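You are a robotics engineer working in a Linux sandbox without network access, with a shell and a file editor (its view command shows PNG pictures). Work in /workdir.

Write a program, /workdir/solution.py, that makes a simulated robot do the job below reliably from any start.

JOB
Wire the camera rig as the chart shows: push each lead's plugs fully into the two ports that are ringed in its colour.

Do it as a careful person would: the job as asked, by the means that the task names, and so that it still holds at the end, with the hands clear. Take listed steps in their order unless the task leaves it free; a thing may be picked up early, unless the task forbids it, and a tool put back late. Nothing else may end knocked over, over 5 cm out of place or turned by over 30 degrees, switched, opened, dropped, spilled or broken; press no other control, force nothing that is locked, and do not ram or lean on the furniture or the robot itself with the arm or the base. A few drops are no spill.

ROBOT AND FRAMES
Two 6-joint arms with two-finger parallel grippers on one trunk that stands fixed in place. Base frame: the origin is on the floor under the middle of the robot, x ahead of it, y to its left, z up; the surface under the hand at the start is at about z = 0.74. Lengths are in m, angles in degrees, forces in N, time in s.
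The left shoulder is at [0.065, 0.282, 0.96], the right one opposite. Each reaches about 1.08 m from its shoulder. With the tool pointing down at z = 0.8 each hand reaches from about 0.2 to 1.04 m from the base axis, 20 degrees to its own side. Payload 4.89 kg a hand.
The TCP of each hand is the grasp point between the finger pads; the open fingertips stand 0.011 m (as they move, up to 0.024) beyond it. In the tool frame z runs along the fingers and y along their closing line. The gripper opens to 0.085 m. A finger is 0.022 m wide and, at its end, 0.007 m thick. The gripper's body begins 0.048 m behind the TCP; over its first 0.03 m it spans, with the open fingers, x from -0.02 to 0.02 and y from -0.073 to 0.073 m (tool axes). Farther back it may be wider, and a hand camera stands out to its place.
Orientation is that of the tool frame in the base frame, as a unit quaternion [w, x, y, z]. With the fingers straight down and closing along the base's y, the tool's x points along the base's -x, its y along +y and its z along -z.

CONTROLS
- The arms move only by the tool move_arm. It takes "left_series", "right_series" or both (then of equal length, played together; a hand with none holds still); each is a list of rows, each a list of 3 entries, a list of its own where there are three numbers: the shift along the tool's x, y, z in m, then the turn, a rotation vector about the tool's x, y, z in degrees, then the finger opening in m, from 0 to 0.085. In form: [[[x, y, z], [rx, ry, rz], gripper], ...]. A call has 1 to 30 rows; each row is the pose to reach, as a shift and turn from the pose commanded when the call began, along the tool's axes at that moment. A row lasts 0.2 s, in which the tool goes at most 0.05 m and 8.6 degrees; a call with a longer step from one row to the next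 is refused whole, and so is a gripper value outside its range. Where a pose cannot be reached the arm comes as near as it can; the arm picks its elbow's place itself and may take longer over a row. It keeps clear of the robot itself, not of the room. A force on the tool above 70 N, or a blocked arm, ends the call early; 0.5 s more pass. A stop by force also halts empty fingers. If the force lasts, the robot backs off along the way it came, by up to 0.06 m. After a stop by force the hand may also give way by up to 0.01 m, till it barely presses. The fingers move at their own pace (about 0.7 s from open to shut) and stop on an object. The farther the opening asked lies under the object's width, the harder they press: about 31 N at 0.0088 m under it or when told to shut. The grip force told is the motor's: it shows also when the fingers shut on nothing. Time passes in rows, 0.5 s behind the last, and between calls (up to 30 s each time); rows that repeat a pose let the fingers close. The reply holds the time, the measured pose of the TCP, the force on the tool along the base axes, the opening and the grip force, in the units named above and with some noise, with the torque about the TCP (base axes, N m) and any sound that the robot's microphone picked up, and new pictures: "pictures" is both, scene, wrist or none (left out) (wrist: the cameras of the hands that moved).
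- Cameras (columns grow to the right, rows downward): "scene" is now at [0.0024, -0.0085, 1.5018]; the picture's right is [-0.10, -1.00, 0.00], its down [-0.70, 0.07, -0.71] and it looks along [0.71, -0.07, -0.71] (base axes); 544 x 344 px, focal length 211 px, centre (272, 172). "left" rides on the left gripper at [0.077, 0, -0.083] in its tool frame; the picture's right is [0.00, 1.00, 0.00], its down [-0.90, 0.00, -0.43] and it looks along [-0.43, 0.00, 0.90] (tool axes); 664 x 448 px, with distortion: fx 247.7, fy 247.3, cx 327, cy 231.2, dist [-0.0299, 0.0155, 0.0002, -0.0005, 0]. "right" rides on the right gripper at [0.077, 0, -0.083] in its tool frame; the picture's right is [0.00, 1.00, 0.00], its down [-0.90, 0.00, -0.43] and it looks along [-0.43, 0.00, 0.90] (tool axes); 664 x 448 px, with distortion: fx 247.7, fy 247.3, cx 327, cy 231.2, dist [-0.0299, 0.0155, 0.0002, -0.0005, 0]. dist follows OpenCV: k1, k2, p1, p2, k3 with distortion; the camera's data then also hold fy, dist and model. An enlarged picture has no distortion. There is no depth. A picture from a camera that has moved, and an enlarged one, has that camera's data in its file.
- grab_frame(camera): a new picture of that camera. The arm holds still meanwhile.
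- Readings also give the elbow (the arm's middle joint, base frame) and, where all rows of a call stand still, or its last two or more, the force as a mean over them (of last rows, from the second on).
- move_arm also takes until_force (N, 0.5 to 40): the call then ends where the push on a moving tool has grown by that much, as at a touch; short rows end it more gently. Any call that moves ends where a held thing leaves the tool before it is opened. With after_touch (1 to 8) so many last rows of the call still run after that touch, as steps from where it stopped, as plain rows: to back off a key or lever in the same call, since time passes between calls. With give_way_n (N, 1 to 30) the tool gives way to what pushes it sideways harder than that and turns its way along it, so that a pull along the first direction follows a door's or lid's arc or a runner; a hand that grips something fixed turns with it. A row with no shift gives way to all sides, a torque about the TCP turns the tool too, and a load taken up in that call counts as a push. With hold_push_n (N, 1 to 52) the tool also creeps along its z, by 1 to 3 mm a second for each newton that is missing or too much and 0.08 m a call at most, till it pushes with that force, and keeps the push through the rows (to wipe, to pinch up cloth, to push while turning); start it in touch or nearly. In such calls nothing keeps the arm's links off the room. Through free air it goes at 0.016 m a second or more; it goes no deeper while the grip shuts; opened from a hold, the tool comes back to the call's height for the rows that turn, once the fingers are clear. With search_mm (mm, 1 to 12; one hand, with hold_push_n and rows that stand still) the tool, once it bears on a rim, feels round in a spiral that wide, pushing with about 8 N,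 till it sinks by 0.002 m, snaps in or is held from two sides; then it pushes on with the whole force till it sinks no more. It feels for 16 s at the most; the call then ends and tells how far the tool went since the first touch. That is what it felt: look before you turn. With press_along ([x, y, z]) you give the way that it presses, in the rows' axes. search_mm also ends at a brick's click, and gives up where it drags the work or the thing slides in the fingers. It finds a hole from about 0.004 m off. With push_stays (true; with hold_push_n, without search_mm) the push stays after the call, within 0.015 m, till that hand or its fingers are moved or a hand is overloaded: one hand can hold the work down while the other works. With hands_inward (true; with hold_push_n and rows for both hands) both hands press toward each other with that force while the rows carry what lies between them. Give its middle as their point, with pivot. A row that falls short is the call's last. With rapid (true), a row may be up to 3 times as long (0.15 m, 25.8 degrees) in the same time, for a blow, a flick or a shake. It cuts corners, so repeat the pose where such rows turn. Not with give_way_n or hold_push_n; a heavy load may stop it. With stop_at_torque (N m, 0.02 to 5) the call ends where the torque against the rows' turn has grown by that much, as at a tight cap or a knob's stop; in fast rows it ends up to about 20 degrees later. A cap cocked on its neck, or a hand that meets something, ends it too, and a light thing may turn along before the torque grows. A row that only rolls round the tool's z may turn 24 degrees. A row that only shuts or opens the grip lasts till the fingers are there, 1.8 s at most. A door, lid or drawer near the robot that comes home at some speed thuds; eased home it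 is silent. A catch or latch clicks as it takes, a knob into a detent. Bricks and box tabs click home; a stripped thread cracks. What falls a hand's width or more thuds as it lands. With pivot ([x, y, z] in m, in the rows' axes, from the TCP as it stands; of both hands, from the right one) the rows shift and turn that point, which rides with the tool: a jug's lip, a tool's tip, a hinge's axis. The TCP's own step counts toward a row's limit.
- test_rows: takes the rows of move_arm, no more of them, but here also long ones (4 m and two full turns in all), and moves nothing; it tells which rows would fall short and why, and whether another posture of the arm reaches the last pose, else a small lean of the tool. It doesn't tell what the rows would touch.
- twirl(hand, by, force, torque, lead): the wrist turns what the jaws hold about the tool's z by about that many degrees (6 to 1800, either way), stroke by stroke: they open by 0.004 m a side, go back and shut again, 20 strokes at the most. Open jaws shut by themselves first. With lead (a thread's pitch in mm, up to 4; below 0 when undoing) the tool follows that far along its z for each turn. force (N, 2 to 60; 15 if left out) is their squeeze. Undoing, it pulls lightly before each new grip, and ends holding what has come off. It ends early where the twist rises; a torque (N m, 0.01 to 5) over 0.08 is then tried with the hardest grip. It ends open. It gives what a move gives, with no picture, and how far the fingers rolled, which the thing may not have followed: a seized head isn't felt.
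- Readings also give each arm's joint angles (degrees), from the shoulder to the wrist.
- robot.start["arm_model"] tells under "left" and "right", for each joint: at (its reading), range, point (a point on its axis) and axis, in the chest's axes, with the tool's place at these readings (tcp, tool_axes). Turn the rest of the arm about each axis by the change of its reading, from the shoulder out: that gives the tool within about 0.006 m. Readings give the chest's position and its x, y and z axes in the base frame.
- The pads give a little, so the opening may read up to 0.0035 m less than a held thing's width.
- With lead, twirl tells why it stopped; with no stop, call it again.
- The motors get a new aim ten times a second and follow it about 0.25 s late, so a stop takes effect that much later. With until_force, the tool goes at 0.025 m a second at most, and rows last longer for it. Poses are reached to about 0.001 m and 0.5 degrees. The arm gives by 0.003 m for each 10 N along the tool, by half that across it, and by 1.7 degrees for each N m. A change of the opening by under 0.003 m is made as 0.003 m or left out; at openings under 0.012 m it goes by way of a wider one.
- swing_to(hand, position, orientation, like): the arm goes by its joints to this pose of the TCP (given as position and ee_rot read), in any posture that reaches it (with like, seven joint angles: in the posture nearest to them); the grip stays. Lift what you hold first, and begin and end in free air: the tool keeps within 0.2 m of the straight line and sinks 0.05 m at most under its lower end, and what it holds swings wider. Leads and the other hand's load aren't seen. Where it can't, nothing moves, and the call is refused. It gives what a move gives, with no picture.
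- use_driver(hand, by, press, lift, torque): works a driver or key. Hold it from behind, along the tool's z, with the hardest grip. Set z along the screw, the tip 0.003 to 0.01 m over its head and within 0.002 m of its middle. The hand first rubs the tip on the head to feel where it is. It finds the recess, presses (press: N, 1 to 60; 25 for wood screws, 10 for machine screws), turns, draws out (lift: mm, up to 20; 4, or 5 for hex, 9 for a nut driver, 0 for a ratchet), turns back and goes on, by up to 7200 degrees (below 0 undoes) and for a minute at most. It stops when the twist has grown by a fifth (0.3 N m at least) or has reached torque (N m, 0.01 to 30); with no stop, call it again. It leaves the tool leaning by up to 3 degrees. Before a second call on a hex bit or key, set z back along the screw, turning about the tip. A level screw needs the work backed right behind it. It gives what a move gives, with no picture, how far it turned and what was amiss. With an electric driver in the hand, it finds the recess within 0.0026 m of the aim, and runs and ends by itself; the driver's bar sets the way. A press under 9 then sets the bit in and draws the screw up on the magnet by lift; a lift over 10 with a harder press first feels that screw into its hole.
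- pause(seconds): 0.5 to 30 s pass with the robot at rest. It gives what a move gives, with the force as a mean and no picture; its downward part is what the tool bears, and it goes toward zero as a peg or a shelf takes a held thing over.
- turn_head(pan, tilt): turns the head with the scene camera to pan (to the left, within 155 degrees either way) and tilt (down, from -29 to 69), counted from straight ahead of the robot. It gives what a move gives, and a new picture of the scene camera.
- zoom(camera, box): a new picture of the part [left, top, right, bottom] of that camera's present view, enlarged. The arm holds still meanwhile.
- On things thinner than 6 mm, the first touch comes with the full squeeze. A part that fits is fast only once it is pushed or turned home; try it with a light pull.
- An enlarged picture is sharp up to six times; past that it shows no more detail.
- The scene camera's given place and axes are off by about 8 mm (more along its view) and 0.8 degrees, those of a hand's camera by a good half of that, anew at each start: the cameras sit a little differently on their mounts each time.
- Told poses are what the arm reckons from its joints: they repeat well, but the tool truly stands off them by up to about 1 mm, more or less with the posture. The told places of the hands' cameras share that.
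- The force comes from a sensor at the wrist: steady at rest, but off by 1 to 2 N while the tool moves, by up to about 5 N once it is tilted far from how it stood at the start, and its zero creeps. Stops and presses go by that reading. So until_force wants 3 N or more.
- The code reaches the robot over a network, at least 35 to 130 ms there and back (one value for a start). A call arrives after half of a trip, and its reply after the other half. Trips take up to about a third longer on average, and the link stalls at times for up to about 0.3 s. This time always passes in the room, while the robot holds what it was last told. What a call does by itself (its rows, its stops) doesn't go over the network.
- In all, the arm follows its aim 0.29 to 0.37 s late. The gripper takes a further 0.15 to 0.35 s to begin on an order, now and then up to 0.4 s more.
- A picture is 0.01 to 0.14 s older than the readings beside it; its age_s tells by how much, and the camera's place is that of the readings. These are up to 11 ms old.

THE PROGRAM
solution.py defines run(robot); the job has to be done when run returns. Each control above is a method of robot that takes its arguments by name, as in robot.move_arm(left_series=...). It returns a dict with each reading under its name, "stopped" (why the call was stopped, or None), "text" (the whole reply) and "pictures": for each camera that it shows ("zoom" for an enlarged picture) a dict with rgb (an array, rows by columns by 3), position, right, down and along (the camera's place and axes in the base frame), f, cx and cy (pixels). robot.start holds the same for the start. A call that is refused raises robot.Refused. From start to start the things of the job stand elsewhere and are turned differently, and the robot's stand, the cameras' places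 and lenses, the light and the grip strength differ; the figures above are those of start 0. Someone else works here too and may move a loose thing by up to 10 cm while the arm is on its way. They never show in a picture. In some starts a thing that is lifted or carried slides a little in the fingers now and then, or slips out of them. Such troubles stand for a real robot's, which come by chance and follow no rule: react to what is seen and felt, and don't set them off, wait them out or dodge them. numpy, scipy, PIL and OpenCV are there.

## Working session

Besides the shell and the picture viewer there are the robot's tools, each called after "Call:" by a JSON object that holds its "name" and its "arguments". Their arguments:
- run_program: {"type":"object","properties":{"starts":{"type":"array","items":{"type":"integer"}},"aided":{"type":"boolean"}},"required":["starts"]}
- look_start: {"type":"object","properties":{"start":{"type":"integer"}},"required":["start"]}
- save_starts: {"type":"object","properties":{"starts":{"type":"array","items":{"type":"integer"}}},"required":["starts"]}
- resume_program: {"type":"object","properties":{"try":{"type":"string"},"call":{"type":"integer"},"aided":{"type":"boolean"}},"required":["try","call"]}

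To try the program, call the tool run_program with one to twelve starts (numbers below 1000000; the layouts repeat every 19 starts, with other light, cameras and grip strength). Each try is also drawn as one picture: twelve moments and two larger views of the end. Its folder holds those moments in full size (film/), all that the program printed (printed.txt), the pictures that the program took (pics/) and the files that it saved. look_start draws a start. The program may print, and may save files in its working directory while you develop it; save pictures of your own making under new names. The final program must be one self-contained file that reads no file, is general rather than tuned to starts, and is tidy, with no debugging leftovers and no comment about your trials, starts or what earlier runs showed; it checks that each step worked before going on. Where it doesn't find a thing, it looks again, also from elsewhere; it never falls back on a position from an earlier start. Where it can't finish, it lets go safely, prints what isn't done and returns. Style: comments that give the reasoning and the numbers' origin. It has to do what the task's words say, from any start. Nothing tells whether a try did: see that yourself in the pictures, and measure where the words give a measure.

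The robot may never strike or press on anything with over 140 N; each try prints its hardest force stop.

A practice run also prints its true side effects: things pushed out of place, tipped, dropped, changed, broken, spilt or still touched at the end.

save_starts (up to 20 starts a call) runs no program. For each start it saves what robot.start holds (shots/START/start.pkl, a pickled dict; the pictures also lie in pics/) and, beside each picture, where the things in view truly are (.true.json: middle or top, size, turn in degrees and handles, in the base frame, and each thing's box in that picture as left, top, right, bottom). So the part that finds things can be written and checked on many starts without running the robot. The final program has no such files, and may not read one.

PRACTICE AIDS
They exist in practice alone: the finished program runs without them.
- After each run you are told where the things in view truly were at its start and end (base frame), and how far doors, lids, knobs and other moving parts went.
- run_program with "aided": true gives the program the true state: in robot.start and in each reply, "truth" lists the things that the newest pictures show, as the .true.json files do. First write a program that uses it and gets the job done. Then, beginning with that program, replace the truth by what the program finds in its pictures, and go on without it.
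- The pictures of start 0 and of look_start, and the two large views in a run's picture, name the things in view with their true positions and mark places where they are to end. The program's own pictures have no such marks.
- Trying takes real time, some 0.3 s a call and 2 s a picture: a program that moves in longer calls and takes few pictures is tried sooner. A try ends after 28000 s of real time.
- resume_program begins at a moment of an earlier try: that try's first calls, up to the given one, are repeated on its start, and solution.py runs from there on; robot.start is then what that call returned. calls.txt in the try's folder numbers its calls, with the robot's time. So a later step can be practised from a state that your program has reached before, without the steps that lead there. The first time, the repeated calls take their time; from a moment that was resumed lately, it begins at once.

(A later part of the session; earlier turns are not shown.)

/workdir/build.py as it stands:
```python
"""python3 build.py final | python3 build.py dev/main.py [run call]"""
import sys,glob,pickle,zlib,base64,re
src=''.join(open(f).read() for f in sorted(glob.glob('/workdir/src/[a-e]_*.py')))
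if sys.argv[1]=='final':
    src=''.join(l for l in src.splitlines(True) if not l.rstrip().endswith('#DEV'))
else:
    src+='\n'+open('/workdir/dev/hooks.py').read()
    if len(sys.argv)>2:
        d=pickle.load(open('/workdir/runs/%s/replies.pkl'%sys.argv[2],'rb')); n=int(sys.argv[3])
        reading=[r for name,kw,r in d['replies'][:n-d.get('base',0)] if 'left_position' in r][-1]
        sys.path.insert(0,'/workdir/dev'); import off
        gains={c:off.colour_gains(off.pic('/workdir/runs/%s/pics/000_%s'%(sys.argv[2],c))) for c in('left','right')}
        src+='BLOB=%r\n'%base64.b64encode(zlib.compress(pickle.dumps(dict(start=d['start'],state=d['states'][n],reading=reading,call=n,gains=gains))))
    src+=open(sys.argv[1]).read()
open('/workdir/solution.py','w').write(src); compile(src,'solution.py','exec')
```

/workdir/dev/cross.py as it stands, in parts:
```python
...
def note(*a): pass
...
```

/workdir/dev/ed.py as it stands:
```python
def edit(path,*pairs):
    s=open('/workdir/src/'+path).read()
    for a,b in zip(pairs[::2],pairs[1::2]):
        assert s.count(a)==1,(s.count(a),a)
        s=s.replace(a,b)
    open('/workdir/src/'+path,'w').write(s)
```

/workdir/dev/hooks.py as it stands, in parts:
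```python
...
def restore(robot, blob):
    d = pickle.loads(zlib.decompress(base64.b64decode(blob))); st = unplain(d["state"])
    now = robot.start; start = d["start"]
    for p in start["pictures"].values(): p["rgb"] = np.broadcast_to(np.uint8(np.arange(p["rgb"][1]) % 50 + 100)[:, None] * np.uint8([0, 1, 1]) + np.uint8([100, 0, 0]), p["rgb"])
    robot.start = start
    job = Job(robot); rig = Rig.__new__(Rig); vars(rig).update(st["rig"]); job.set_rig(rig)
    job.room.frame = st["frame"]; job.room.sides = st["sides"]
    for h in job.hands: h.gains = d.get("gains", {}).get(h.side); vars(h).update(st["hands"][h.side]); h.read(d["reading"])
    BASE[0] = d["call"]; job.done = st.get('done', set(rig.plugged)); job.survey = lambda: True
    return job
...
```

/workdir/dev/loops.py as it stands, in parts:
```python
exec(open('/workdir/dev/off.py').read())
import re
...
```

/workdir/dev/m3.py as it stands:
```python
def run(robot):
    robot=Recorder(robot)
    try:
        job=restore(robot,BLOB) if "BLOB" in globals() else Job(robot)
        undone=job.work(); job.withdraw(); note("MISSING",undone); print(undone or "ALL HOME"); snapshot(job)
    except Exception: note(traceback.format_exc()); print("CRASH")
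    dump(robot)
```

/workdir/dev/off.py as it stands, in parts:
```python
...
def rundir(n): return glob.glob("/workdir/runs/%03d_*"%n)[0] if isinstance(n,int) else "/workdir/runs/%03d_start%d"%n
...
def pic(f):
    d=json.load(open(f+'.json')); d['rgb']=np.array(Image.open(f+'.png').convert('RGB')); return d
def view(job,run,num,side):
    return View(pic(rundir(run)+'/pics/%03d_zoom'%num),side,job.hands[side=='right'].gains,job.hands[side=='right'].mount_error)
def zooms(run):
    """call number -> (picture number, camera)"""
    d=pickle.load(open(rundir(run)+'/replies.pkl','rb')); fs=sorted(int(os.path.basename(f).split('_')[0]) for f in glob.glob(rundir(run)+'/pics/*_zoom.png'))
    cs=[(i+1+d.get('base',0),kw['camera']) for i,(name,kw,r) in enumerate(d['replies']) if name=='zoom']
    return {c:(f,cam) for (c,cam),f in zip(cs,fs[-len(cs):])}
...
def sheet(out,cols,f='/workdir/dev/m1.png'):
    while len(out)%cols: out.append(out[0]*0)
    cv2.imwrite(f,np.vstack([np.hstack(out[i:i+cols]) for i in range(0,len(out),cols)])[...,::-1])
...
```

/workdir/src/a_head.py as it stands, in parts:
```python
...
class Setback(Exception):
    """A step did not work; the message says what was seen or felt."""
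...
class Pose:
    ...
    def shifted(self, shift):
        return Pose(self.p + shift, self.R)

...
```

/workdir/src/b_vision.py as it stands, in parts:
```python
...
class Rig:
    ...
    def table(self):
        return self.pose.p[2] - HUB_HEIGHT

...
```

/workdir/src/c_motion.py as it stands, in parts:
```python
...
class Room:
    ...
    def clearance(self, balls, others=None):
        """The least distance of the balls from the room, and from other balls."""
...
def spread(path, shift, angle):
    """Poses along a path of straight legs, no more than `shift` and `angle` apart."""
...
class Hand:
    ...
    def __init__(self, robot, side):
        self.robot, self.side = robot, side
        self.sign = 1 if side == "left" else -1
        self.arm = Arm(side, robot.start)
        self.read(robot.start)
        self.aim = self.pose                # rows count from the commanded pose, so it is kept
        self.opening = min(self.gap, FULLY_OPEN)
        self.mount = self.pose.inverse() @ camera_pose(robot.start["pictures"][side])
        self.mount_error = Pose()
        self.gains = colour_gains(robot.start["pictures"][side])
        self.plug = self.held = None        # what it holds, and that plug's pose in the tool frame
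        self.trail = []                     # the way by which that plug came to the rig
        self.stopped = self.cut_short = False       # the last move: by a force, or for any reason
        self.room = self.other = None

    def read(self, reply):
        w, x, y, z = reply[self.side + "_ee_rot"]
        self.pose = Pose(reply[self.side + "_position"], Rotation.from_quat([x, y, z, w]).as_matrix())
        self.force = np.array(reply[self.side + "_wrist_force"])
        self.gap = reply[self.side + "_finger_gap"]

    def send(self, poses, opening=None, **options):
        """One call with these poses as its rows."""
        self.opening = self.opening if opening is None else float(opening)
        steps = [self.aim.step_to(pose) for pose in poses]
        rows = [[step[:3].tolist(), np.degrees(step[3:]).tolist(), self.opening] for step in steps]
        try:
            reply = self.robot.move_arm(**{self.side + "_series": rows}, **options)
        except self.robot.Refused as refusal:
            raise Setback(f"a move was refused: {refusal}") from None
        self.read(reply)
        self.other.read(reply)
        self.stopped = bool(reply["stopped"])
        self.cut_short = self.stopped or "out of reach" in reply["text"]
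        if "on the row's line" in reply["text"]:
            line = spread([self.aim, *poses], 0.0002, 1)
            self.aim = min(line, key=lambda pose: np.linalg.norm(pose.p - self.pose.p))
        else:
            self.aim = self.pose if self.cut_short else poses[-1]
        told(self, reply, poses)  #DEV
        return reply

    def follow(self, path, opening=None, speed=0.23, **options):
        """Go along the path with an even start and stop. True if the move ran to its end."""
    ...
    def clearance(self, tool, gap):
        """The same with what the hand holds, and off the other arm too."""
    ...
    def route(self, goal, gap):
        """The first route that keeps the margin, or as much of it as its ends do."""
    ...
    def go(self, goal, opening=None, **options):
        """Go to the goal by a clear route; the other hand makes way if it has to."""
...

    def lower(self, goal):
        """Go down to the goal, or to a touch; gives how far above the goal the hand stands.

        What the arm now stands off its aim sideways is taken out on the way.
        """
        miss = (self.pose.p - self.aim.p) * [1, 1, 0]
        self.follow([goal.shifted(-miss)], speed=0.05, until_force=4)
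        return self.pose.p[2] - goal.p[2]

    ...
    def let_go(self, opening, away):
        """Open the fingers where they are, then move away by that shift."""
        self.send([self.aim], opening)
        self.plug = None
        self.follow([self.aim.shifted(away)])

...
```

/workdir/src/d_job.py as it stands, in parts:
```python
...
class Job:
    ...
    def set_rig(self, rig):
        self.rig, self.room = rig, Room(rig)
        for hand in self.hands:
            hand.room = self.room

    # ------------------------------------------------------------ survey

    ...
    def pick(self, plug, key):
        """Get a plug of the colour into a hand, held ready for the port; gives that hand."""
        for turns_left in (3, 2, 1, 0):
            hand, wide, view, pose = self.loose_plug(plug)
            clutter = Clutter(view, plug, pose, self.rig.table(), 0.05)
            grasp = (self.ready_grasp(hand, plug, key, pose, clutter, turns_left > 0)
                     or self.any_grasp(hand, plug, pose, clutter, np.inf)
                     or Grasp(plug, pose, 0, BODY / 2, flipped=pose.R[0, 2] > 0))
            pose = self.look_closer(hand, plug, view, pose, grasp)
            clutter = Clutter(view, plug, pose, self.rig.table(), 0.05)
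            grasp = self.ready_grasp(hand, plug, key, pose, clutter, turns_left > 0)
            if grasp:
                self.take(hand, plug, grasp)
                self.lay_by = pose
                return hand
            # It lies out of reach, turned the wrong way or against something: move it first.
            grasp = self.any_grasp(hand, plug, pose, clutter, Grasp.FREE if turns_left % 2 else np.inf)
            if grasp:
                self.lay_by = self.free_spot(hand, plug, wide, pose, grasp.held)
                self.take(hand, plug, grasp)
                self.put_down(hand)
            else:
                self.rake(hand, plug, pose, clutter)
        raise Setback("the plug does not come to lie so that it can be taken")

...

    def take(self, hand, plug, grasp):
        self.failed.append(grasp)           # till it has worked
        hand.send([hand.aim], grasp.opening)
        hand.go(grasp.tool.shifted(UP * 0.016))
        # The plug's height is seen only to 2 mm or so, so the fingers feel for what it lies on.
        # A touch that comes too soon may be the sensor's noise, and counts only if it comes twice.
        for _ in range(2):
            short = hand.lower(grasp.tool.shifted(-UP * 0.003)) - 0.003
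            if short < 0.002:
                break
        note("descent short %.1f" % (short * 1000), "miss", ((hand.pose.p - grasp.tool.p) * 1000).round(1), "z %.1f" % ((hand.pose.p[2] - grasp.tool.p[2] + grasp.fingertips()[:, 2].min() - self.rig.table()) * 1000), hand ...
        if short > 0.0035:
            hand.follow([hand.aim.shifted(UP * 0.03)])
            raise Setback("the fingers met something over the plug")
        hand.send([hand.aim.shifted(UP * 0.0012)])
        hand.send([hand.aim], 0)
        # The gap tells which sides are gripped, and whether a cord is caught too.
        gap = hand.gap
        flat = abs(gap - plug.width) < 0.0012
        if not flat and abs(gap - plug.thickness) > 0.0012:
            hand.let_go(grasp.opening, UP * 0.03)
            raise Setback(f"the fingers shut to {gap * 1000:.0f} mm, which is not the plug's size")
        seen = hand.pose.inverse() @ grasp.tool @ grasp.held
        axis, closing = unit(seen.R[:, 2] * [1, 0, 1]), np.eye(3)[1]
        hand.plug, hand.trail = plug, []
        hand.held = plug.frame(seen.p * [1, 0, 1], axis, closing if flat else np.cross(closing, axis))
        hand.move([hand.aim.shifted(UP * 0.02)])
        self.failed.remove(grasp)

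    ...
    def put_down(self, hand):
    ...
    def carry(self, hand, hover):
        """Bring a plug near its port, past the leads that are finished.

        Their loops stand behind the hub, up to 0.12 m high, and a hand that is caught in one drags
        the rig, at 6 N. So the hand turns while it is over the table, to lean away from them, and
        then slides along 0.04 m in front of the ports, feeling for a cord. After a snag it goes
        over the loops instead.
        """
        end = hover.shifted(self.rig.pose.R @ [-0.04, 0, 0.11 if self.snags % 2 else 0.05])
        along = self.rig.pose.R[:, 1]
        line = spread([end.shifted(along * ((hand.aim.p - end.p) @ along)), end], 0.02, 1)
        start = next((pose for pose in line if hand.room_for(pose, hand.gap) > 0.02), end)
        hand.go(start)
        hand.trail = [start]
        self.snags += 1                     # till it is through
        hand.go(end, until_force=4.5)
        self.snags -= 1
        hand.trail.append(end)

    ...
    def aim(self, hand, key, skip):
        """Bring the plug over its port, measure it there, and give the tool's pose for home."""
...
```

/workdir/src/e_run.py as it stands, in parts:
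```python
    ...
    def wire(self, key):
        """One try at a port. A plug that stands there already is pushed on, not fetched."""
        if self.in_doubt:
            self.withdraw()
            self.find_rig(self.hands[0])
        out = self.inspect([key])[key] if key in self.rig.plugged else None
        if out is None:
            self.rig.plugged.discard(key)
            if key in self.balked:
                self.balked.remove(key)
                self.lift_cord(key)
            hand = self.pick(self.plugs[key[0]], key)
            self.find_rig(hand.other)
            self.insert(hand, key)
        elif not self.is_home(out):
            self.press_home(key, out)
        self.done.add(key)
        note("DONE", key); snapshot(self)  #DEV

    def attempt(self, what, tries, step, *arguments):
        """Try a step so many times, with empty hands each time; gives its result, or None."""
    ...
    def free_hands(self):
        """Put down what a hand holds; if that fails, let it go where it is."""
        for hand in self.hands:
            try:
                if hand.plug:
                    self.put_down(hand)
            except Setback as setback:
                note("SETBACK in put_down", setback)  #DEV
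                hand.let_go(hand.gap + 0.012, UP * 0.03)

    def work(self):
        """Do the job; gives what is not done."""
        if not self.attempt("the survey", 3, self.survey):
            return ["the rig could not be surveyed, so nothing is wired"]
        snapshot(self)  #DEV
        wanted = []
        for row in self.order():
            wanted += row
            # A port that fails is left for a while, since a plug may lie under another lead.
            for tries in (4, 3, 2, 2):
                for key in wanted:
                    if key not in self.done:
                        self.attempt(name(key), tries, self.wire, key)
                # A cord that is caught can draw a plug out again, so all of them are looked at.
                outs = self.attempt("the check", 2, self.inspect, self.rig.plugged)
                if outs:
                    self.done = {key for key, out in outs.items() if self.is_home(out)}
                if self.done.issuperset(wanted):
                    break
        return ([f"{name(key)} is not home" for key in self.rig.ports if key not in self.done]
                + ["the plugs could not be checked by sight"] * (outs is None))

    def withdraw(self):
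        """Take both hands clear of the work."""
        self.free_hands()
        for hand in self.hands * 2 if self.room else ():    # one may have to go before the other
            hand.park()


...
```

```bash
cd /workdir && cp -r src src_bak_040 && cat dev/ed.py && cat > /tmp/e1.py <<'E'
exec(open('/workdir/dev/ed.py').read())
edit('c_motion.py',
'''        self.stopped = self.cut_short = False       # the last move: by a force, or for any reason
''','''        self.stopped = self.cut_short = False       # the last move: by a force, or for any reason
        self.popped = False                 # whether a plug was heard to come out of its port
''',
'''        self.stopped = bool(reply["stopped"])
''','''        self.stopped = bool(reply["stopped"])
        self.popped |= "pop" in reply["text"]
''',
'''    def lower(self, goal):
''','''    def feel_to(self, goal):
        """Go to the goal, but stop if a cord catches the hand: 8 N pull a plug out or drag the rig.

        The sensor's zero moves by up to 0.1 N for each degree of turn, so it goes 16 at a time.
        """
        path = self.route(goal, self.gap) or [goal]
        for pose in spread([self.aim, *path], 1, 16)[1:]:
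            before = self.force
            self.go(pose, until_force=4.5)
            note("  feel %.1f" % np.linalg.norm(self.force - before))  #DEV
            if np.linalg.norm(self.force - before) > 3.5:
                raise Setback("something held the hand back on its way")

    def back_out(self):
        """Leave the leads by going back along the fingers, then up to 0.03 m over their loops.

        A loop that has caught on the block under the gripper comes off that way; a turn pulls it.
        """
        for back in (0.05, 0.025, 0):
            first = self.aim.shifted(-back * self.aim.R[:, 2])
            rise = self.room.rig.table() + 0.15 - first.p[2]
            path = [first, first.shifted(UP * rise)]
            if rise > 0 and all(self.clearance(pose, self.gap) > 0.005 for pose in path):
                self.follow(path)
                return

    def lower(self, goal):
''')
edit('d_job.py',
'''    def take(self, hand, plug, grasp):
        self.failed.append(grasp)           # till it has worked
''','''    def take(self, hand, plug, grasp, askew=False):
        """With `askew`, a grip across the corners of a flat plug will do as well."""
        self.failed.append(grasp)           # till it has worked
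''',
'''        flat = abs(gap - plug.width) < 0.0012
''','''        flat = abs(gap - plug.width) < 0.0012 or askew and plug.width < gap < np.hypot(plug.width, plug.thickness)
''',
'''                self.take(hand, plug, grasp)
                self.put_down(hand)
''','''                self.take(hand, plug, grasp, askew=pose.p[2] > self.rig.table() + 0.02)     # it hangs
                self.put_down(hand)
''',
'''        Their loops stand behind the hub, up to 0.12 m high, and a hand that is caught in one drags
        the rig, at 6 N. So the hand turns while it is over the table, to lean away from them, and
        then slides along 0.04 m in front of the ports, feeling for a cord. After a snag it goes
        over the loops instead.
''','''        Their loops stand behind the hub, up to 0.12 m high, and may hang out over the tray. So the
        hand turns while it is over the table, to lean away from them, and then slides along 0.04 m
        in front of the ports. After a snag there it goes over the loops instead.
''',
'''        hand.go(start)
        hand.trail = [start]
        self.snags += 1                     # till it is through
        hand.go(end, until_force=4.5)
''','''        hand.feel_to(start)
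        hand.trail = [start]
        self.snags += 1                     # till it is through
        hand.feel_to(end)
''')
edit('e_run.py',
'''        if self.in_doubt:
            self.withdraw()
''','''        if any(hand.popped for hand in self.hands):
            return                          # the check comes first, while that plug still lies free
        if self.in_doubt:
            self.withdraw()
''',
'''                hand.let_go(hand.gap + 0.012, UP * 0.03)

''','''                hand.let_go(hand.gap + 0.012, UP * 0.03)
            hand.back_out()

''',
'''        """Put down what a hand holds; if that fails, let it go where it is."""
        for hand in self.hands:
''','''        """Put down what a hand holds; if that fails, let it go where it is."""
        for hand in self.hands if self.room else ():
''',
'''                outs = self.attempt("the check", 2, self.inspect, self.rig.plugged)
''','''                for hand in self.hands:
                    hand.popped = False
                outs = self.attempt("the check", 2, self.inspect, self.rig.plugged)
''')
E
python3 /tmp/e1.py && python3 build.py dev/m3.py 040_start2048 282
```

```text
def edit(path,*pairs):
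    s=open('/workdir/src/'+path).read()
    for a,b in zip(pairs[::2],pairs[1::2]):
        assert s.count(a)==1,(s.count(a),a)
        s=s.replace(a,b)
    open('/workdir/src/'+path,'w').write(s)
```

Call:
{"name": "resume_program", "arguments": {"try": "040_start2048", "call": 282}}

```text
start 2048: the program ran to its end; ended at 699 s after 172 calls; force stops 0; side effects: none; picture: runs/045_start2048/film.png
truly, at the start (base frame, m): blue lead middle [0.749, 0.478, 0.746]; blue plug middle [0.632, 0.496, 0.75], turned -89.0 degrees; blue plug middle [0.632, 0.457, 0.75], turned -89.0 degrees; yellow lead middle [0.751, 0.396, 0.746]; yellow plug middle [0.63, 0.414, 0.75], turned -89.0 degrees; yellow plug middle [0.631, 0.374, 0.75], turned -89.0 degrees; purple lead middle [0.752, 0.314, 0.746]; purple plug middle [0.634, 0.332, 0.75], turned -89.0 degrees; purple plug middle [0.634, 0.292, 0.75], turned -89.0 degrees; red lead middle [0.767, -0.185, 0.746]; red plug middle [0.648, -0.172, 0.75], turned -86.0 degrees; red plug middle [0.65, -0.212, 0.75], turned -87.0 degrees; orange lead middle [0.772, -0.266, 0.746]; orange plug middle [0.651, -0.254, 0.75], turned -86.0 degrees; orange plug middle [0.653, -0.294, 0.75], turned -87.0 degrees; green lead middle [0.776, -0.349, 0.746]
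truly, at the end (base frame, m): blue lead middle [0.736, 0.151, 0.891]; blue plug middle [0.681, 0.17, 0.795], turned -90.0 degrees; blue plug middle [0.795, 0.195, 0.807], turned -89.0 degrees; yellow lead middle [0.727, 0.146, 0.872]; yellow plug middle [0.681, 0.082, 0.792], turned -156.0 degrees; yellow plug middle [0.795, 0.151, 0.804], turned -89.0 degrees; purple lead middle [0.734, 0.096, 0.878]; purple plug middle [0.68, -0.006, 0.794], turned -163.0 degrees; purple plug middle [0.795, 0.091, 0.812], turned -89.0 degrees; red lead middle [0.783, -0.057, 0.86]; red plug middle [0.794, 0.027, 0.8], turned -93.0 degrees; red plug middle [0.68, -0.05, 0.794], turned -16.0 degrees; orange lead middle [0.737, -0.055, 0.829]; orange plug middle [0.794, -0.033, 0.804], turned -92.0 degrees; orange plug middle [0.68, 0.038, 0.792], turned -16.0 degrees; green lead middle [0.721, -0.011, 0.82]
ALL HOME
```

```bash
cd /workdir && grep -v -e ' find ' -e register -e 'push left' runs/045_start2048/log.txt | cut -c1-170 | head -120
```

```text
 424.1 #292 standing ('green', 'device') out -0.3 share 2.99 of 4
 424.1 #292 standing ('red', 'device') out 0.2 share 2.26 of 4
 424.1 #292 standing ('orange', 'device') out -0.6 share 2.86 of 4
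 424.1 #292 standing ('purple', 'device') out -0.2 share 2.54 of 4
 424.1 #292 standing ('blue', 'hub') out 0.0 share 2.95 of 4
 424.1 #292 standing ('blue', 'device') out 0.3 share 2.36 of 4
 424.1 #292 standing ('green', 'hub') out 0.1 share 2.93 of 4
 424.1 #292 standing ('yellow', 'device') out 0.3 share 2.34 of 4
 431.1 #296 lying yellow left mid [0.7122 0.3561 0.751 ] rig [ 29. 296.] tail -40 pitch -3 roll 0 share 1.00
 431.1 #296 ready grasp tilt 40 back 21.0 spare 4.9 depth 0.00
 433.8 #298 lying2 yellow mid [0.7126 0.3551 0.7505] rig [ 30. 295.] tail -39 pitch -1 roll 0 share 0.96
 433.8 #298 ready grasp tilt 40 back 21.0 spare 4.9 depth 0.00
 438.8 #301    call left 5 stopped in row 5 (left hand): the force on the tool changed by as much [] F [ 0.  -1.   0.8] gap 0.0195
 438.8 #301 descent short -1.9 miss [ 0.2  0.1 -1.9] z 4.1 [ 0.  -1.   0.8]
 445.4 #306   feel 0.5
 447.4 #307   feel 0.2
 449.4 #308   feel 0.4
 451.4 #309   feel 0.9
 453.3 #310   feel 0.9
 455.3 #311   feel 0.3
 466.9 #312   feel 0.4
 471.1 #316 sight ('yellow', 'hub') share 0.97 moved in hand [-0.3 -0.2  0.5] [ 0.   1.3 -0. ] y -0.2 spare 5.1
 482.6 #324    call left 3  ['heard: snap'] F [ 2.6 -1.  15.5] gap 0.012
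 486.6 #327 DONE ('yellow', 'hub')
 492.3 #331 lying orange right mid [ 0.7177 -0.2425  0.7522] rig [  39. -302.] tail 40 pitch -1 roll 1 share 1.00
 492.3 #331 any grasp (0, 14, np.float64(0.0)) least depth 0.00
 494.8 #333 lying2 orange mid [ 0.7182 -0.2427  0.7515] rig [  39. -303.] tail 40 pitch -1 roll 0 share 1.00
 494.8 #333 any grasp (0, 14, np.float64(0.0)) least depth 0.00
 494.8 #333 spot mid [ 0.6391 -0.1996  0.7502] rig [ -40. -260.] tail 31 pitch -0 roll 0 15
 499.8 #336 descent short -2.4 miss [ 0.6  0.4 -2.4] z 4.3 [-0.1  0.3  2.4]
 508.2 #341    call right 6 stopped in row 6 (right hand): the force on the tool changed by as muc [] F [-0.6  0.4  2.9] gap 0.0115
 508.2 #341 put down short 5.4
 512.6 #346 lying orange right mid [ 0.6402 -0.2018  0.7517] rig [ -39. -262.] tail 27 pitch -2 roll 0 share 1.00
 512.6 #346 ready grasp tilt 50 back 20.0 spare 5.1 depth 0.00
 515.3 #348 lying2 orange mid [ 0.6409 -0.2017  0.7508] rig [ -38. -262.] tail 27 pitch -1 roll 0 share 0.98
 515.3 #348 ready grasp tilt 50 back 20.0 spare 5.1 depth 0.00
 520.0 #351 descent short -2.2 miss [-0.   0.5 -2.2] z 4.1 [-1.6 -0.1  0.2]
 526.2 #356   feel 1.3
 528.1 #357   feel 0.4
 529.9 #358   feel 0.4
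 531.7 #359   feel 1.2
 533.6 #360   feel 1.2
 535.4 #361   feel 1.1
 545.8 #362   feel 0.9
 550.1 #366 sight ('orange', 'hub') share 1.00 moved in hand [-0.1  0.2 -0.5] [0.  1.9 0. ] y 0.2 spare 4.7
 560.1 #373    call right 3  ['heard: snap'] F [-0.6 -0.6 10.2] gap 0.012
 564.4 #376 DONE ('orange', 'hub')
 570.1 #380 lying purple left mid [0.6876 0.2977 0.7503] rig [  6. 237.] tail -33 pitch -6 roll 0 share 0.96
 570.1 #380 ready grasp tilt 50 back 20.0 spare 5.1 depth 0.00
 572.8 #382 lying2 purple mid [0.6874 0.298  0.7503] rig [  5. 238.] tail -33 pitch -7 roll 0 share 0.95
 572.8 #382 ready grasp tilt 50 back 20.0 spare 5.1 depth 0.00
 577.7 #385 descent short -2.5 miss [ 0.3 -0.4 -2.5] z 3.8 [-0.5  0.1  3.6]
 584.2 #390   feel 0.0
 586.1 #391   feel 0.5
 587.9 #392   feel 0.2
 589.8 #393   feel 0.3
 591.7 #394   feel 0.7
 593.6 #395   feel 0.7
 606.5 #396   feel 0.6
 610.6 #400 sight ('purple', 'hub') share 0.91 moved in hand [ 1.2 -0.2 -0.1] [ 0.   3.3 -0. ] y -0.2 spare 4.7
 620.8 #407    call left 3  ['heard: snap'] F [ 0.4 -2.2 14.7] gap 0.012
 624.8 #410 DONE ('purple', 'hub')
 630.8 #414 lying red right mid [ 0.7024 -0.1786  0.7478] rig [  23. -239.] tail 34 pitch -8 roll 0 share 1.00
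 630.8 #414 ready grasp tilt 45 back 21.0 spare 5.4 depth 0.00
 633.4 #416 lying2 red mid [ 0.7017 -0.1795  0.7495] rig [  22. -240.] tail 34 pitch -6 roll 1 share 0.98
 633.4 #416 ready grasp tilt 45 back 21.0 spare 5.4 depth 0.00
 638.5 #419    call right 5 stopped in row 5 (right hand): the force on the tool changed by as muc [] F [-0.4  0.3 -1.2] gap 0.0192
 638.5 #419 descent short -1.4 miss [ 0.4  0.2 -1.4] z 4.2 [-0.4  0.3 -1.2]
 644.8 #424   feel 1.7
 646.7 #425   feel 1.0
 648.7 #426   feel 1.2
 650.6 #427   feel 1.2
 652.6 #428   feel 1.3
 654.5 #429   feel 1.4
 660.4 #430   feel 1.0
 664.8 #434 sight ('red', 'hub') share 1.00 moved in hand [ 2.5  0.3 -0.1] [-0.   4.9  0. ] y 0.3 spare 4.7
 673.7 #440    call right 3  ['heard: snap'] F [-0.5 -4.  10.8] gap 0.012
 677.8 #443 DONE ('red', 'hub')
 693.6 #453 standing ('green', 'device') out -0.1 share 2.52 of 4
 693.6 #453 standing ('red', 'device') out -0.2 share 2.77 of 4
 693.6 #453 standing ('orange', 'hub') out -0.2 share 3.40 of 4
 693.6 #453 standing ('orange', 'device') out -0.2 share 3.02 of 4
 693.6 #453 standing ('purple', 'hub') out -0.4 share 3.10 of 4
 693.6 #453 standing ('purple', 'device') out -0.3 share 2.58 of 4
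 693.6 #453 standing ('red', 'hub') out -0.5 share 3.45 of 4
 693.6 #453 standing ('blue', 'hub') out -0.2 share 3.20 of 4
 693.6 #453 standing ('blue', 'device') out -0.2 share 2.50 of 4
 693.6 #453 standing ('yellow', 'hub') out -0.3 share 3.54 of 4
 693.6 #453 standing ('green', 'hub') out -0.0 share 3.28 of 4
 693.6 #453 standing ('yellow', 'device') out 0.1 share 2.86 of 4
 699.1 #454 MISSING []
```

```bash
cd /workdir && python3 - <<'E'
s=open('build.py').read()
s=s.replace("state=d['states'][n],","state=d['states'][max(k for k in d['states'] if k<=n)],fresh=n not in d['states'],")
open('build.py','w').write(s)
s=open('dev/hooks.py').read()
s=s.replace('''    BASE[0] = d["call"];''','''    if d.get("fresh"):
        for h in job.hands: h.aim = h.pose; h.opening = min(h.gap, FULLY_OPEN)
    BASE[0] = d["call"];''')
open('dev/hooks.py','w').write(s)
E
python3 build.py dev/m3.py 040_start2048 299
```

```text
(no output)
```

Call:
{"name": "resume_program", "arguments": {"try": "040_start2048", "call": 299}}

```text
start 2048: the program ran to its end; ended at 1056 s after 414 calls; force stops 0; side effects: none; picture: runs/046_start2048/film.png
truly, at the start (base frame, m): blue lead middle [0.749, 0.478, 0.746]; blue plug middle [0.632, 0.496, 0.75], turned -89.0 degrees; blue plug middle [0.632, 0.457, 0.75], turned -89.0 degrees; yellow lead middle [0.751, 0.396, 0.746]; yellow plug middle [0.63, 0.414, 0.75], turned -89.0 degrees; yellow plug middle [0.631, 0.374, 0.75], turned -89.0 degrees; purple lead middle [0.752, 0.314, 0.746]; purple plug middle [0.634, 0.332, 0.75], turned -89.0 degrees; purple plug middle [0.634, 0.292, 0.75], turned -89.0 degrees; red lead middle [0.767, -0.185, 0.746]; red plug middle [0.648, -0.172, 0.75], turned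 -86.0 degrees; red plug middle [0.65, -0.212, 0.75], turned -87.0 degrees; orange lead middle [0.772, -0.266, 0.746]; orange plug middle [0.651, -0.254, 0.75], turned -86.0 degrees; orange plug middle [0.653, -0.294, 0.75], turned -87.0 degrees; green lead middle [0.776, -0.349, 0.746]
truly, at the end (base frame, m): blue lead middle [0.756, 0.171, 0.897]; blue plug middle [0.681, 0.17, 0.795], turned -91.0 degrees; blue plug middle [0.795, 0.195, 0.807], turned -89.0 degrees; yellow lead middle [0.733, 0.167, 0.87]; yellow plug middle [0.681, 0.082, 0.792], turned -157.0 degrees; yellow plug middle [0.795, 0.151, 0.804], turned -89.0 degrees; purple lead middle [0.748, 0.103, 0.858]; purple plug middle [0.68, -0.006, 0.794], turned -155.0 degrees; purple plug middle [0.795, 0.092, 0.812], turned -89.0 degrees; red lead middle [0.782, -0.057, 0.859]; red plug middle [0.794, 0.027, 0.8], turned -93.0 degrees; red plug middle [0.68, -0.05, 0.794], turned -17.0 degrees; orange lead middle [0.737, -0.056, 0.825]; orange plug middle [0.794, -0.033, 0.804], turned -93.0 degrees; orange plug middle [0.68, 0.038, 0.792], turned -16.0 degrees; green lead middle [0.722, -0.01, 0.82]
the hub's yellow plug: the fingers shut to 0 mm, which is not the plug's size
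the hub's yellow plug: the fingers met something over the plug
the hub's yellow plug: the fingers met something over the plug
the hub's yellow plug: the fingers met something over the plug
the hub's purple plug: the hand has no clear way
the hub's purple plug: the hand has no clear way
the hub's purple plug: the hand has no clear way
the hub's purple plug: the hand has no clear way
the hub's red plug: the hand has no clear way
the hub's red plug: the hand has no clear way
the hub's red plug: the hand has no clear way
the hub's red plug: the hand has no clear way
the hub's yellow plug: the fingers met something over the plug
the hub's yellow plug: the fingers met something over the plug
the hub's yellow plug: the plug does not come to lie so that it can be taken
ALL HOME
```

```bash
cd /workdir && grep -v -e ' find ' -e register -e 'push left' -e standing runs/046_start2048/log.txt | cut -c1-170 | head -70
```

```text
 455.8 #312 lying yellow left mid [0.6467 0.3534 0.7522] rig [-36. 293.] tail -30 pitch 1 roll 0 share 1.00
 455.8 #312 ready grasp tilt 50 back 20.0 spare 5.1 depth 0.00
 458.7 #314 lying2 yellow mid [0.6473 0.3527 0.7507] rig [-35. 292.] tail -30 pitch 0 roll 0 share 1.00
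 458.7 #314 ready grasp tilt 50 back 20.0 spare 5.1 depth 0.00
 463.5 #317 descent short -2.2 miss [-0.1 -0.4 -2.2] z 3.8 [-0.1 -0.5  3.9]
 468.5 #321 SETBACK the hub's yellow plug the fingers shut to 0 mm, which is not the plug's size
 476.1 #327 lying yellow left mid [0.6873 0.3165 0.7523] rig [  5. 256.] tail -21 pitch -3 roll 0 share 1.00
 476.1 #327 any grasp (40, 4, np.float64(1.86)) least depth 1.86
 478.6 #329 lying2 yellow mid [0.6882 0.3161 0.7514] rig [  6. 255.] tail -21 pitch -2 roll 0 share 0.95
 478.6 #329 any grasp None least depth 2.13
 482.8 #331    call left 5 stopped in row 5 (left hand): the force on the tool changed by as much [] F [0.4 0.2 1.3] gap 0.0
 486.1 #333 rake short 4.8 way [ 0.36  0.93 -0.  ] [ 0.7 -0.2  0.1]
 489.2 #337 lying yellow left mid [0.6869 0.3168 0.7523] rig [  5. 256.] tail -21 pitch -1 roll 0 share 1.00
 489.2 #337 any grasp (40, 4, np.float64(1.82)) least depth 1.82
 491.7 #339 lying2 yellow mid [0.6881 0.3161 0.7508] rig [  6. 255.] tail -21 pitch -3 roll 0 share 0.97
 491.7 #339 any grasp (40, 4, np.float64(2.03)) least depth 2.03
 491.7 #339 spot mid [0.6422 0.3204 0.7502] rig [-40. 259.] tail -31 pitch -0 roll 0 15
 496.6 #342    call left 5 stopped in row 4 (left hand): the force on the tool changed by as much [] F [-0.1 -0.3  0.4] gap 0.0189
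 497.8 #343    call left 4 stopped in row 3 (left hand): the force on the tool changed by as much [] F [-0.2 -0.2  1.2] gap 0.0189
 497.8 #343 descent short 6.6 miss [ 0.2 -0.3  6.6] z 12.3 [-0.2 -0.2  1.2]
 499.1 #344 SETBACK the hub's yellow plug the fingers met something over the plug
 506.3 #350 lying yellow left mid [0.687  0.3167 0.7525] rig [  6. 256.] tail -21 pitch -3 roll 0 share 1.00
 506.3 #350 any grasp (-40, 4, np.float64(1.61)) least depth 1.53
 509.1 #352 lying2 yellow mid [0.6874 0.3164 0.7505] rig [  6. 256.] tail -21 pitch -0 roll 0 share 1.00
 509.1 #352 any grasp None least depth 1.40
 513.1 #354    call left 5 stopped in row 5 (left hand): the force on the tool changed by as much [] F [0.6 0.1 1.3] gap 0.0
 516.4 #356 rake short 4.7 way [ 0.36  0.93 -0.  ] [ 0.8 -0.4  0.2]
 519.5 #360 lying yellow left mid [0.6871 0.3166 0.7525] rig [  6. 256.] tail -21 pitch -2 roll 0 share 1.00
 519.5 #360 any grasp (-40, 4, np.float64(1.65)) least depth 1.58
 522.1 #362 lying2 yellow mid [0.6874 0.3166 0.7508] rig [  6. 256.] tail -21 pitch -0 roll 0 share 1.00
 522.1 #362 any grasp (-40, 4, np.float64(1.63)) least depth 1.51
 522.1 #362 spot mid [0.6424 0.3604 0.7502] rig [-39. 299.] tail -35 pitch -0 roll 0 15
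 526.9 #365    call left 5 stopped in row 5 (left hand): the force on the tool changed by as much [] F [ 1.5 -0.6  0.3] gap 0.0184
 528.0 #366    call left 4 stopped in row 3 (left hand): the force on the tool changed by as much [] F [ 1.5 -0.7  0.4] gap 0.0184
 528.0 #366 descent short 5.0 miss [-0.1  0.6  5. ] z 11.2 [ 1.5 -0.7  0.4]
 529.4 #367 SETBACK the hub's yellow plug the fingers met something over the plug
 536.0 #373 lying yellow left mid [0.6873 0.3166 0.7522] rig [  5. 256.] tail -21 pitch -3 roll 0 share 1.00
 536.0 #373 any grasp (-40, 10, np.float64(2.46)) least depth 1.39
 538.6 #375 lying2 yellow mid [0.6875 0.3165 0.7506] rig [  6. 255.] tail -21 pitch -0 roll 0 share 1.00
 538.6 #375 any grasp None least depth 1.42
 542.7 #377    call left 5 stopped in row 5 (left hand): the force on the tool changed by as much [] F [0.1 0.5 1.5] gap 0.0
 546.0 #379 rake short 4.7 way [ 0.36  0.93 -0.  ] [ 0.6 -0.1 -0.1]
 549.1 #383 lying yellow left mid [0.6871 0.3167 0.7523] rig [  5. 256.] tail -21 pitch -2 roll 0 share 1.00
 549.1 #383 any grasp (-40, 10, np.float64(2.38)) least depth 1.39
 551.8 #385 lying2 yellow mid [0.6874 0.3165 0.7506] rig [  5. 256.] tail -21 pitch -0 roll 1 share 1.00
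 551.8 #385 any grasp (40, 10, np.float64(2.13)) least depth 1.31
 551.8 #385 spot mid [0.6422 0.3204 0.7502] rig [-40. 259.] tail -31 pitch -0 roll 0 15
 558.2 #388    call left 5 stopped in row 4 (left hand): the force on the tool changed by as much [] F [0. 0. 2.] gap 0.0192
 559.4 #389    call left 5 stopped in row 3 (left hand): the force on the tool changed by as much [] F [ 0.1 -0.1  1.5] gap 0.0192
 559.4 #389 descent short 9.6 miss [0.7 0.1 9.6] z 15.5 [ 0.1 -0.1  1.5]
 560.7 #390 SETBACK the hub's yellow plug the fingers met something over the plug
 568.0 #396 lying orange right mid [ 0.7175 -0.2424  0.7522] rig [  39. -303.] tail 40 pitch -1 roll 0 share 1.00
 568.0 #396 any grasp (0, 14, np.float64(0.0)) least depth 0.00
 570.5 #398 lying2 orange mid [ 0.7184 -0.2427  0.7514] rig [  40. -303.] tail 40 pitch -1 roll 0 share 1.00
 570.5 #398 any grasp (0, 14, np.float64(0.0)) least depth 0.00
 570.5 #398 spot mid [ 0.6391 -0.1996  0.7502] rig [ -40. -261.] tail 31 pitch -0 roll 0 15
 575.8 #401 descent short -2.2 miss [ 0.1  0.7 -2.2] z 4.4 [0.4 0.3 1.2]
 584.0 #406    call right 6 stopped in row 6 (right hand): the force on the tool changed by as muc [] F [0.4 1.  0.9] gap 0.012
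 584.0 #406 put down short 5.4
 588.7 #411 lying orange right mid [ 0.641  -0.2005  0.7516] rig [ -38. -262.] tail 26 pitch -3 roll 0 share 1.00
 588.7 #411 ready grasp tilt 50 back 20.0 spare 5.1 depth 0.00
 591.3 #413 lying2 orange mid [ 0.6418 -0.2003  0.7504] rig [ -37. -261.] tail 26 pitch -1 roll 0 share 0.99
 591.3 #413 ready grasp tilt 50 back 20.0 spare 5.1 depth 0.00
 596.5 #416    call right 5 stopped in row 5 (right hand): the force on the tool changed by as muc [] F [ 0.   0.  -1.4] gap 0.0192
 596.5 #416 descent short -1.5 miss [-0.1  0.2 -1.5] z 4.3 [ 0.   0.  -1.4]
 602.8 #421   feel 1.5
 604.6 #422   feel 0.8
 606.4 #423   feel 0.3
 608.3 #424   feel 1.6
 610.1 #425   feel 1.1
```

```bash
cd /workdir && sed -i 's/^calls=\[/base=int(sys.argv[6]) if len(sys.argv)>6 else 0\ncalls=[/' dev/sheet.py && head -3 runs/046_start2048/calls.txt; python3 - <<'E'
exec(open('/workdir/dev/off.py').read())
R=(46,2048); z=zooms(R); out=[]
for c in sorted(z):
    if 310<=c<=363:
        im=cv2.resize(pic(rundir(R)+'/pics/%03d_zoom'%z[c][0])['rgb'],(400,270),interpolation=cv2.INTER_AREA); cv2.putText(im,str(c),(4,18),0,0.6,(255,0,0),2); out.append(im)
sheet(out,4)
E
cat > dev/sheet.py <<'E'
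# contact sheet of the zooms between two call numbers: run start from to [width cols]
exec(open('/workdir/dev/off.py').read())
a=[int(x) for x in sys.argv[1:]]; R=tuple(a[:2]); z=zooms(R); out=[]; w=a[4] if len(a)>4 else 400
for c in sorted(z):
    if a[2]<=c<=a[3]:
        im=cv2.resize(pic(rundir(R)+'/pics/%03d_zoom'%z[c][0])['rgb'],(w,w*27//40),interpolation=cv2.INTER_AREA); cv2.putText(im,str(c),(4,18),0,0.6,(255,0,0),2); out.append(im)
sheet(out,a[5] if len(a)>5 else 4)
E
grep -v -e ' find ' -e register -e 'push left' -e standing -e feel runs/046_start2048/log.txt | cut -c1-170 | sed -n 66,140p
```

```text
1 0.1 s zoom
2 0.2 s zoom
3 2.2 s move_arm
 626.5 #431 sight ('orange', 'hub') share 1.00 moved in hand [ 0.2  0.2 -0.2] [0.  1.6 0. ] y 0.2 spare 4.9
 636.5 #438    call right 3  ['heard: snap'] F [-0.5 -1.8 10.8] gap 0.012
 640.6 #441 DONE ('orange', 'hub')
 646.3 #445 lying purple left mid [0.694  0.2936 0.7432] rig [ 12. 233.] tail -33 pitch -15 roll 0 share 0.91
 646.3 #445 any grasp (40, 24, np.float64(0.27)) least depth 0.27
 651.3 #447 lying2 purple mid [0.6928 0.2939 0.7448] rig [ 11. 234.] tail -34 pitch -12 roll 0 share 0.86
 651.3 #447 any grasp (-40, 24, np.float64(0.19)) least depth 0.19
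 651.3 #447 spot mid [0.642  0.3004 0.7502] rig [-40. 240.] tail -35 pitch -0 roll 0 15
 653.2 #448 SETBACK the hub's purple plug the hand has no clear way
 656.2 #450 SETBACK the hub's purple plug the hand has no clear way
 659.1 #452 SETBACK the hub's purple plug the hand has no clear way
 662.0 #454 SETBACK the hub's purple plug the hand has no clear way
 665.0 #456 SETBACK the hub's red plug the hand has no clear way
 668.0 #458 SETBACK the hub's red plug the hand has no clear way
 669.7 #459 SETBACK the hub's red plug the hand has no clear way
 669.7 #459 SETBACK the hub's red plug the hand has no clear way
 694.1 #473 lying yellow left mid [0.687  0.3167 0.7522] rig [  5. 256.] tail -21 pitch -2 roll 0 share 1.00
 694.1 #473 any grasp (-40, 10, np.float64(2.19)) least depth 1.34
 696.9 #475 lying2 yellow mid [0.6872 0.3165 0.7509] rig [  5. 256.] tail -21 pitch -0 roll 1 share 0.98
 696.9 #475 any grasp None least depth 1.28
 700.9 #477    call left 5 stopped in row 5 (left hand): the force on the tool changed by as much [] F [0.3 0.4 1.4] gap 0.0
 704.1 #479 rake short 4.7 way [ 0.36  0.93 -0.  ] [0.5 0.  0.2]
 707.2 #483 lying yellow left mid [0.6872 0.3168 0.7522] rig [  5. 256.] tail -21 pitch -2 roll 0 share 1.00
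 707.2 #483 any grasp (-40, 10, np.float64(2.06)) least depth 1.31
 710.0 #485 lying2 yellow mid [0.6875 0.3165 0.7505] rig [  6. 256.] tail -21 pitch -0 roll 1 share 1.00
 710.0 #485 any grasp (-40, 10, np.float64(2.12)) least depth 1.29
 710.0 #485 spot mid [0.6424 0.3604 0.7502] rig [-40. 300.] tail -35 pitch -0 roll 0 15
 714.5 #488    call left 5 stopped in row 4 (left hand): the force on the tool changed by as much [] F [ 1.5 -0.6  1.5] gap 0.0189
 715.7 #489    call left 5 stopped in row 3 (left hand): the force on the tool changed by as much [] F [ 1.9 -0.5  0.9] gap 0.0189
 715.7 #489 descent short 10.0 miss [ 0.1  0.2 10. ] z 15.8 [ 1.9 -0.5  0.9]
 717.0 #490 SETBACK the hub's yellow plug the fingers met something over the plug
 724.8 #497 lying yellow left mid [0.6873 0.3168 0.7524] rig [  5. 256.] tail -21 pitch -2 roll 0 share 1.00
 724.8 #497 any grasp (40, 16, np.float64(2.93)) least depth 1.31
 727.2 #499 lying2 yellow mid [0.6881 0.3157 0.751 ] rig [  6. 255.] tail -21 pitch -3 roll 0 share 0.96
 727.2 #499 any grasp None least depth 1.43
 731.4 #501    call left 5 stopped in row 5 (left hand): the force on the tool changed by as much [] F [ 0.7 -0.2  1.2] gap 0.0
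 734.7 #503 rake short 4.8 way [ 0.36  0.93 -0.  ] [0.7 0.1 0. ]
 737.8 #507 lying yellow left mid [0.6874 0.3167 0.751 ] rig [  5. 256.] tail -19 pitch -29 roll 2 share 0.95
 737.8 #507 any grasp (40, 24, np.float64(1.53)) least depth 1.51
 739.7 #509 lying2 yellow mid [0.6875 0.3164 0.752 ] rig [  5. 256.] tail -21 pitch -2 roll 0 share 1.00
 739.7 #509 any grasp (-40, 24, np.float64(3.11)) least depth 1.27
 739.7 #509 spot mid [0.6422 0.3204 0.7502] rig [-40. 259.] tail -31 pitch -0 roll 0 15
 745.4 #512    call left 5 stopped in row 4 (left hand): the force on the tool changed by as much [] F [ 2.  -0.2  1.7] gap 0.0189
 746.5 #513    call left 4 stopped in row 3 (left hand): the force on the tool changed by as much [] F [ 1.8 -0.6 -0.3] gap 0.0189
 746.5 #513 descent short 6.7 miss [ 0.1 -0.6  6.7] z 14.3 [ 1.8 -0.6 -0.3]
 747.9 #514 SETBACK the hub's yellow plug the fingers met something over the plug
 754.5 #520 lying yellow left mid [0.6877 0.3166 0.7516] rig [  6. 256.] tail -21 pitch -3 roll 0 share 1.00
 754.5 #520 any grasp (40, 24, np.float64(2.06)) least depth 1.05
 757.0 #522 lying2 yellow mid [0.6882 0.3159 0.7507] rig [  6. 255.] tail -21 pitch -3 roll 0 share 0.98
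 757.0 #522 any grasp None least depth 0.80
 761.0 #524    call left 5 stopped in row 5 (left hand): the force on the tool changed by as much [] F [0.  0.2 1.1] gap 0.0
 764.3 #526 rake short 5.0 way [ 0.36  0.93 -0.  ] [ 0.6 -0.2  0.4]
 767.4 #530 lying yellow left mid [0.6876 0.3162 0.7513] rig [  5. 256.] tail -21 pitch -3 roll 0 share 1.00
 767.4 #530 any grasp (40, 24, np.float64(2.2)) least depth 1.17
 769.9 #532 lying2 yellow mid [0.6883 0.3158 0.7505] rig [  6. 255.] tail -21 pitch -3 roll 0 share 0.98
 769.9 #532 any grasp (40, 24, np.float64(2.22)) least depth 1.24
 769.9 #532 spot mid [0.6424 0.3604 0.7502] rig [-40. 300.] tail -35 pitch -0 roll 0 15
 774.9 #535    call left 5 stopped in row 5 (left hand): the force on the tool changed by as much [] F [0.3 0.6 1.9] gap 0.0192
 774.9 #535 descent short 1.4 miss [ 0.7 -0.3  1.4] z 7.8 [0.3 0.6 1.9]
 783.0 #540    call left 6 stopped in row 6 (left hand): the force on the tool changed by as much [] F [ 0.2 -0.6  1.1] gap 0.0115
 783.0 #540 put down short 4.6
 788.2 #545 lying yellow left mid [0.6494 0.3555 0.752 ] rig [-33. 295.] tail -42 pitch 1 roll 0 share 1.00
 788.2 #545 any grasp (0, 14, np.float64(0.0)) least depth 0.00
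 790.7 #547 lying2 yellow mid [0.6493 0.3555 0.7516] rig [-33. 295.] tail -42 pitch 0 roll 0 share 1.00
 790.7 #547 any grasp (0, 14, np.float64(0.0)) least depth 0.00
 790.7 #547 spot mid [0.6424 0.3604 0.7502] rig [-40. 300.] tail -35 pitch -0 roll 0 15
 795.7 #550 descent short -2.8 miss [ 0.4 -0.1 -2.8] z 4.1 [0.9 0.5 0.6]
 803.0 #555    call left 6 stopped in row 6 (left hand): the force on the tool changed by as much [] F [1.1 0.3 1.3] gap 0.012
 803.0 #555 put down short 5.5
 807.7 #560 lying yellow left mid [0.6453 0.3538 0.7521] rig [-37. 293.] tail -40 pitch 1 roll 0 share 1.00
 807.7 #560 any grasp (0, 14, np.float64(0.0)) least depth 0.00
 810.2 #562 lying2 yellow mid [0.6451 0.3537 0.7512] rig [-37. 293.] tail -40 pitch 0 roll 0 share 1.00
 810.2 #562 any grasp (0, 14, np.float64(0.0)) least depth 0.00
 810.2 #562 spot mid [0.6424 0.3604 0.7502] rig [-40. 300.] tail -35 pitch -0 roll 0 15
 815.4 #565 descent short -2.4 miss [ 0.5 -0.  -2.4] z 4.1 [0.8 0.2 1.7]
```

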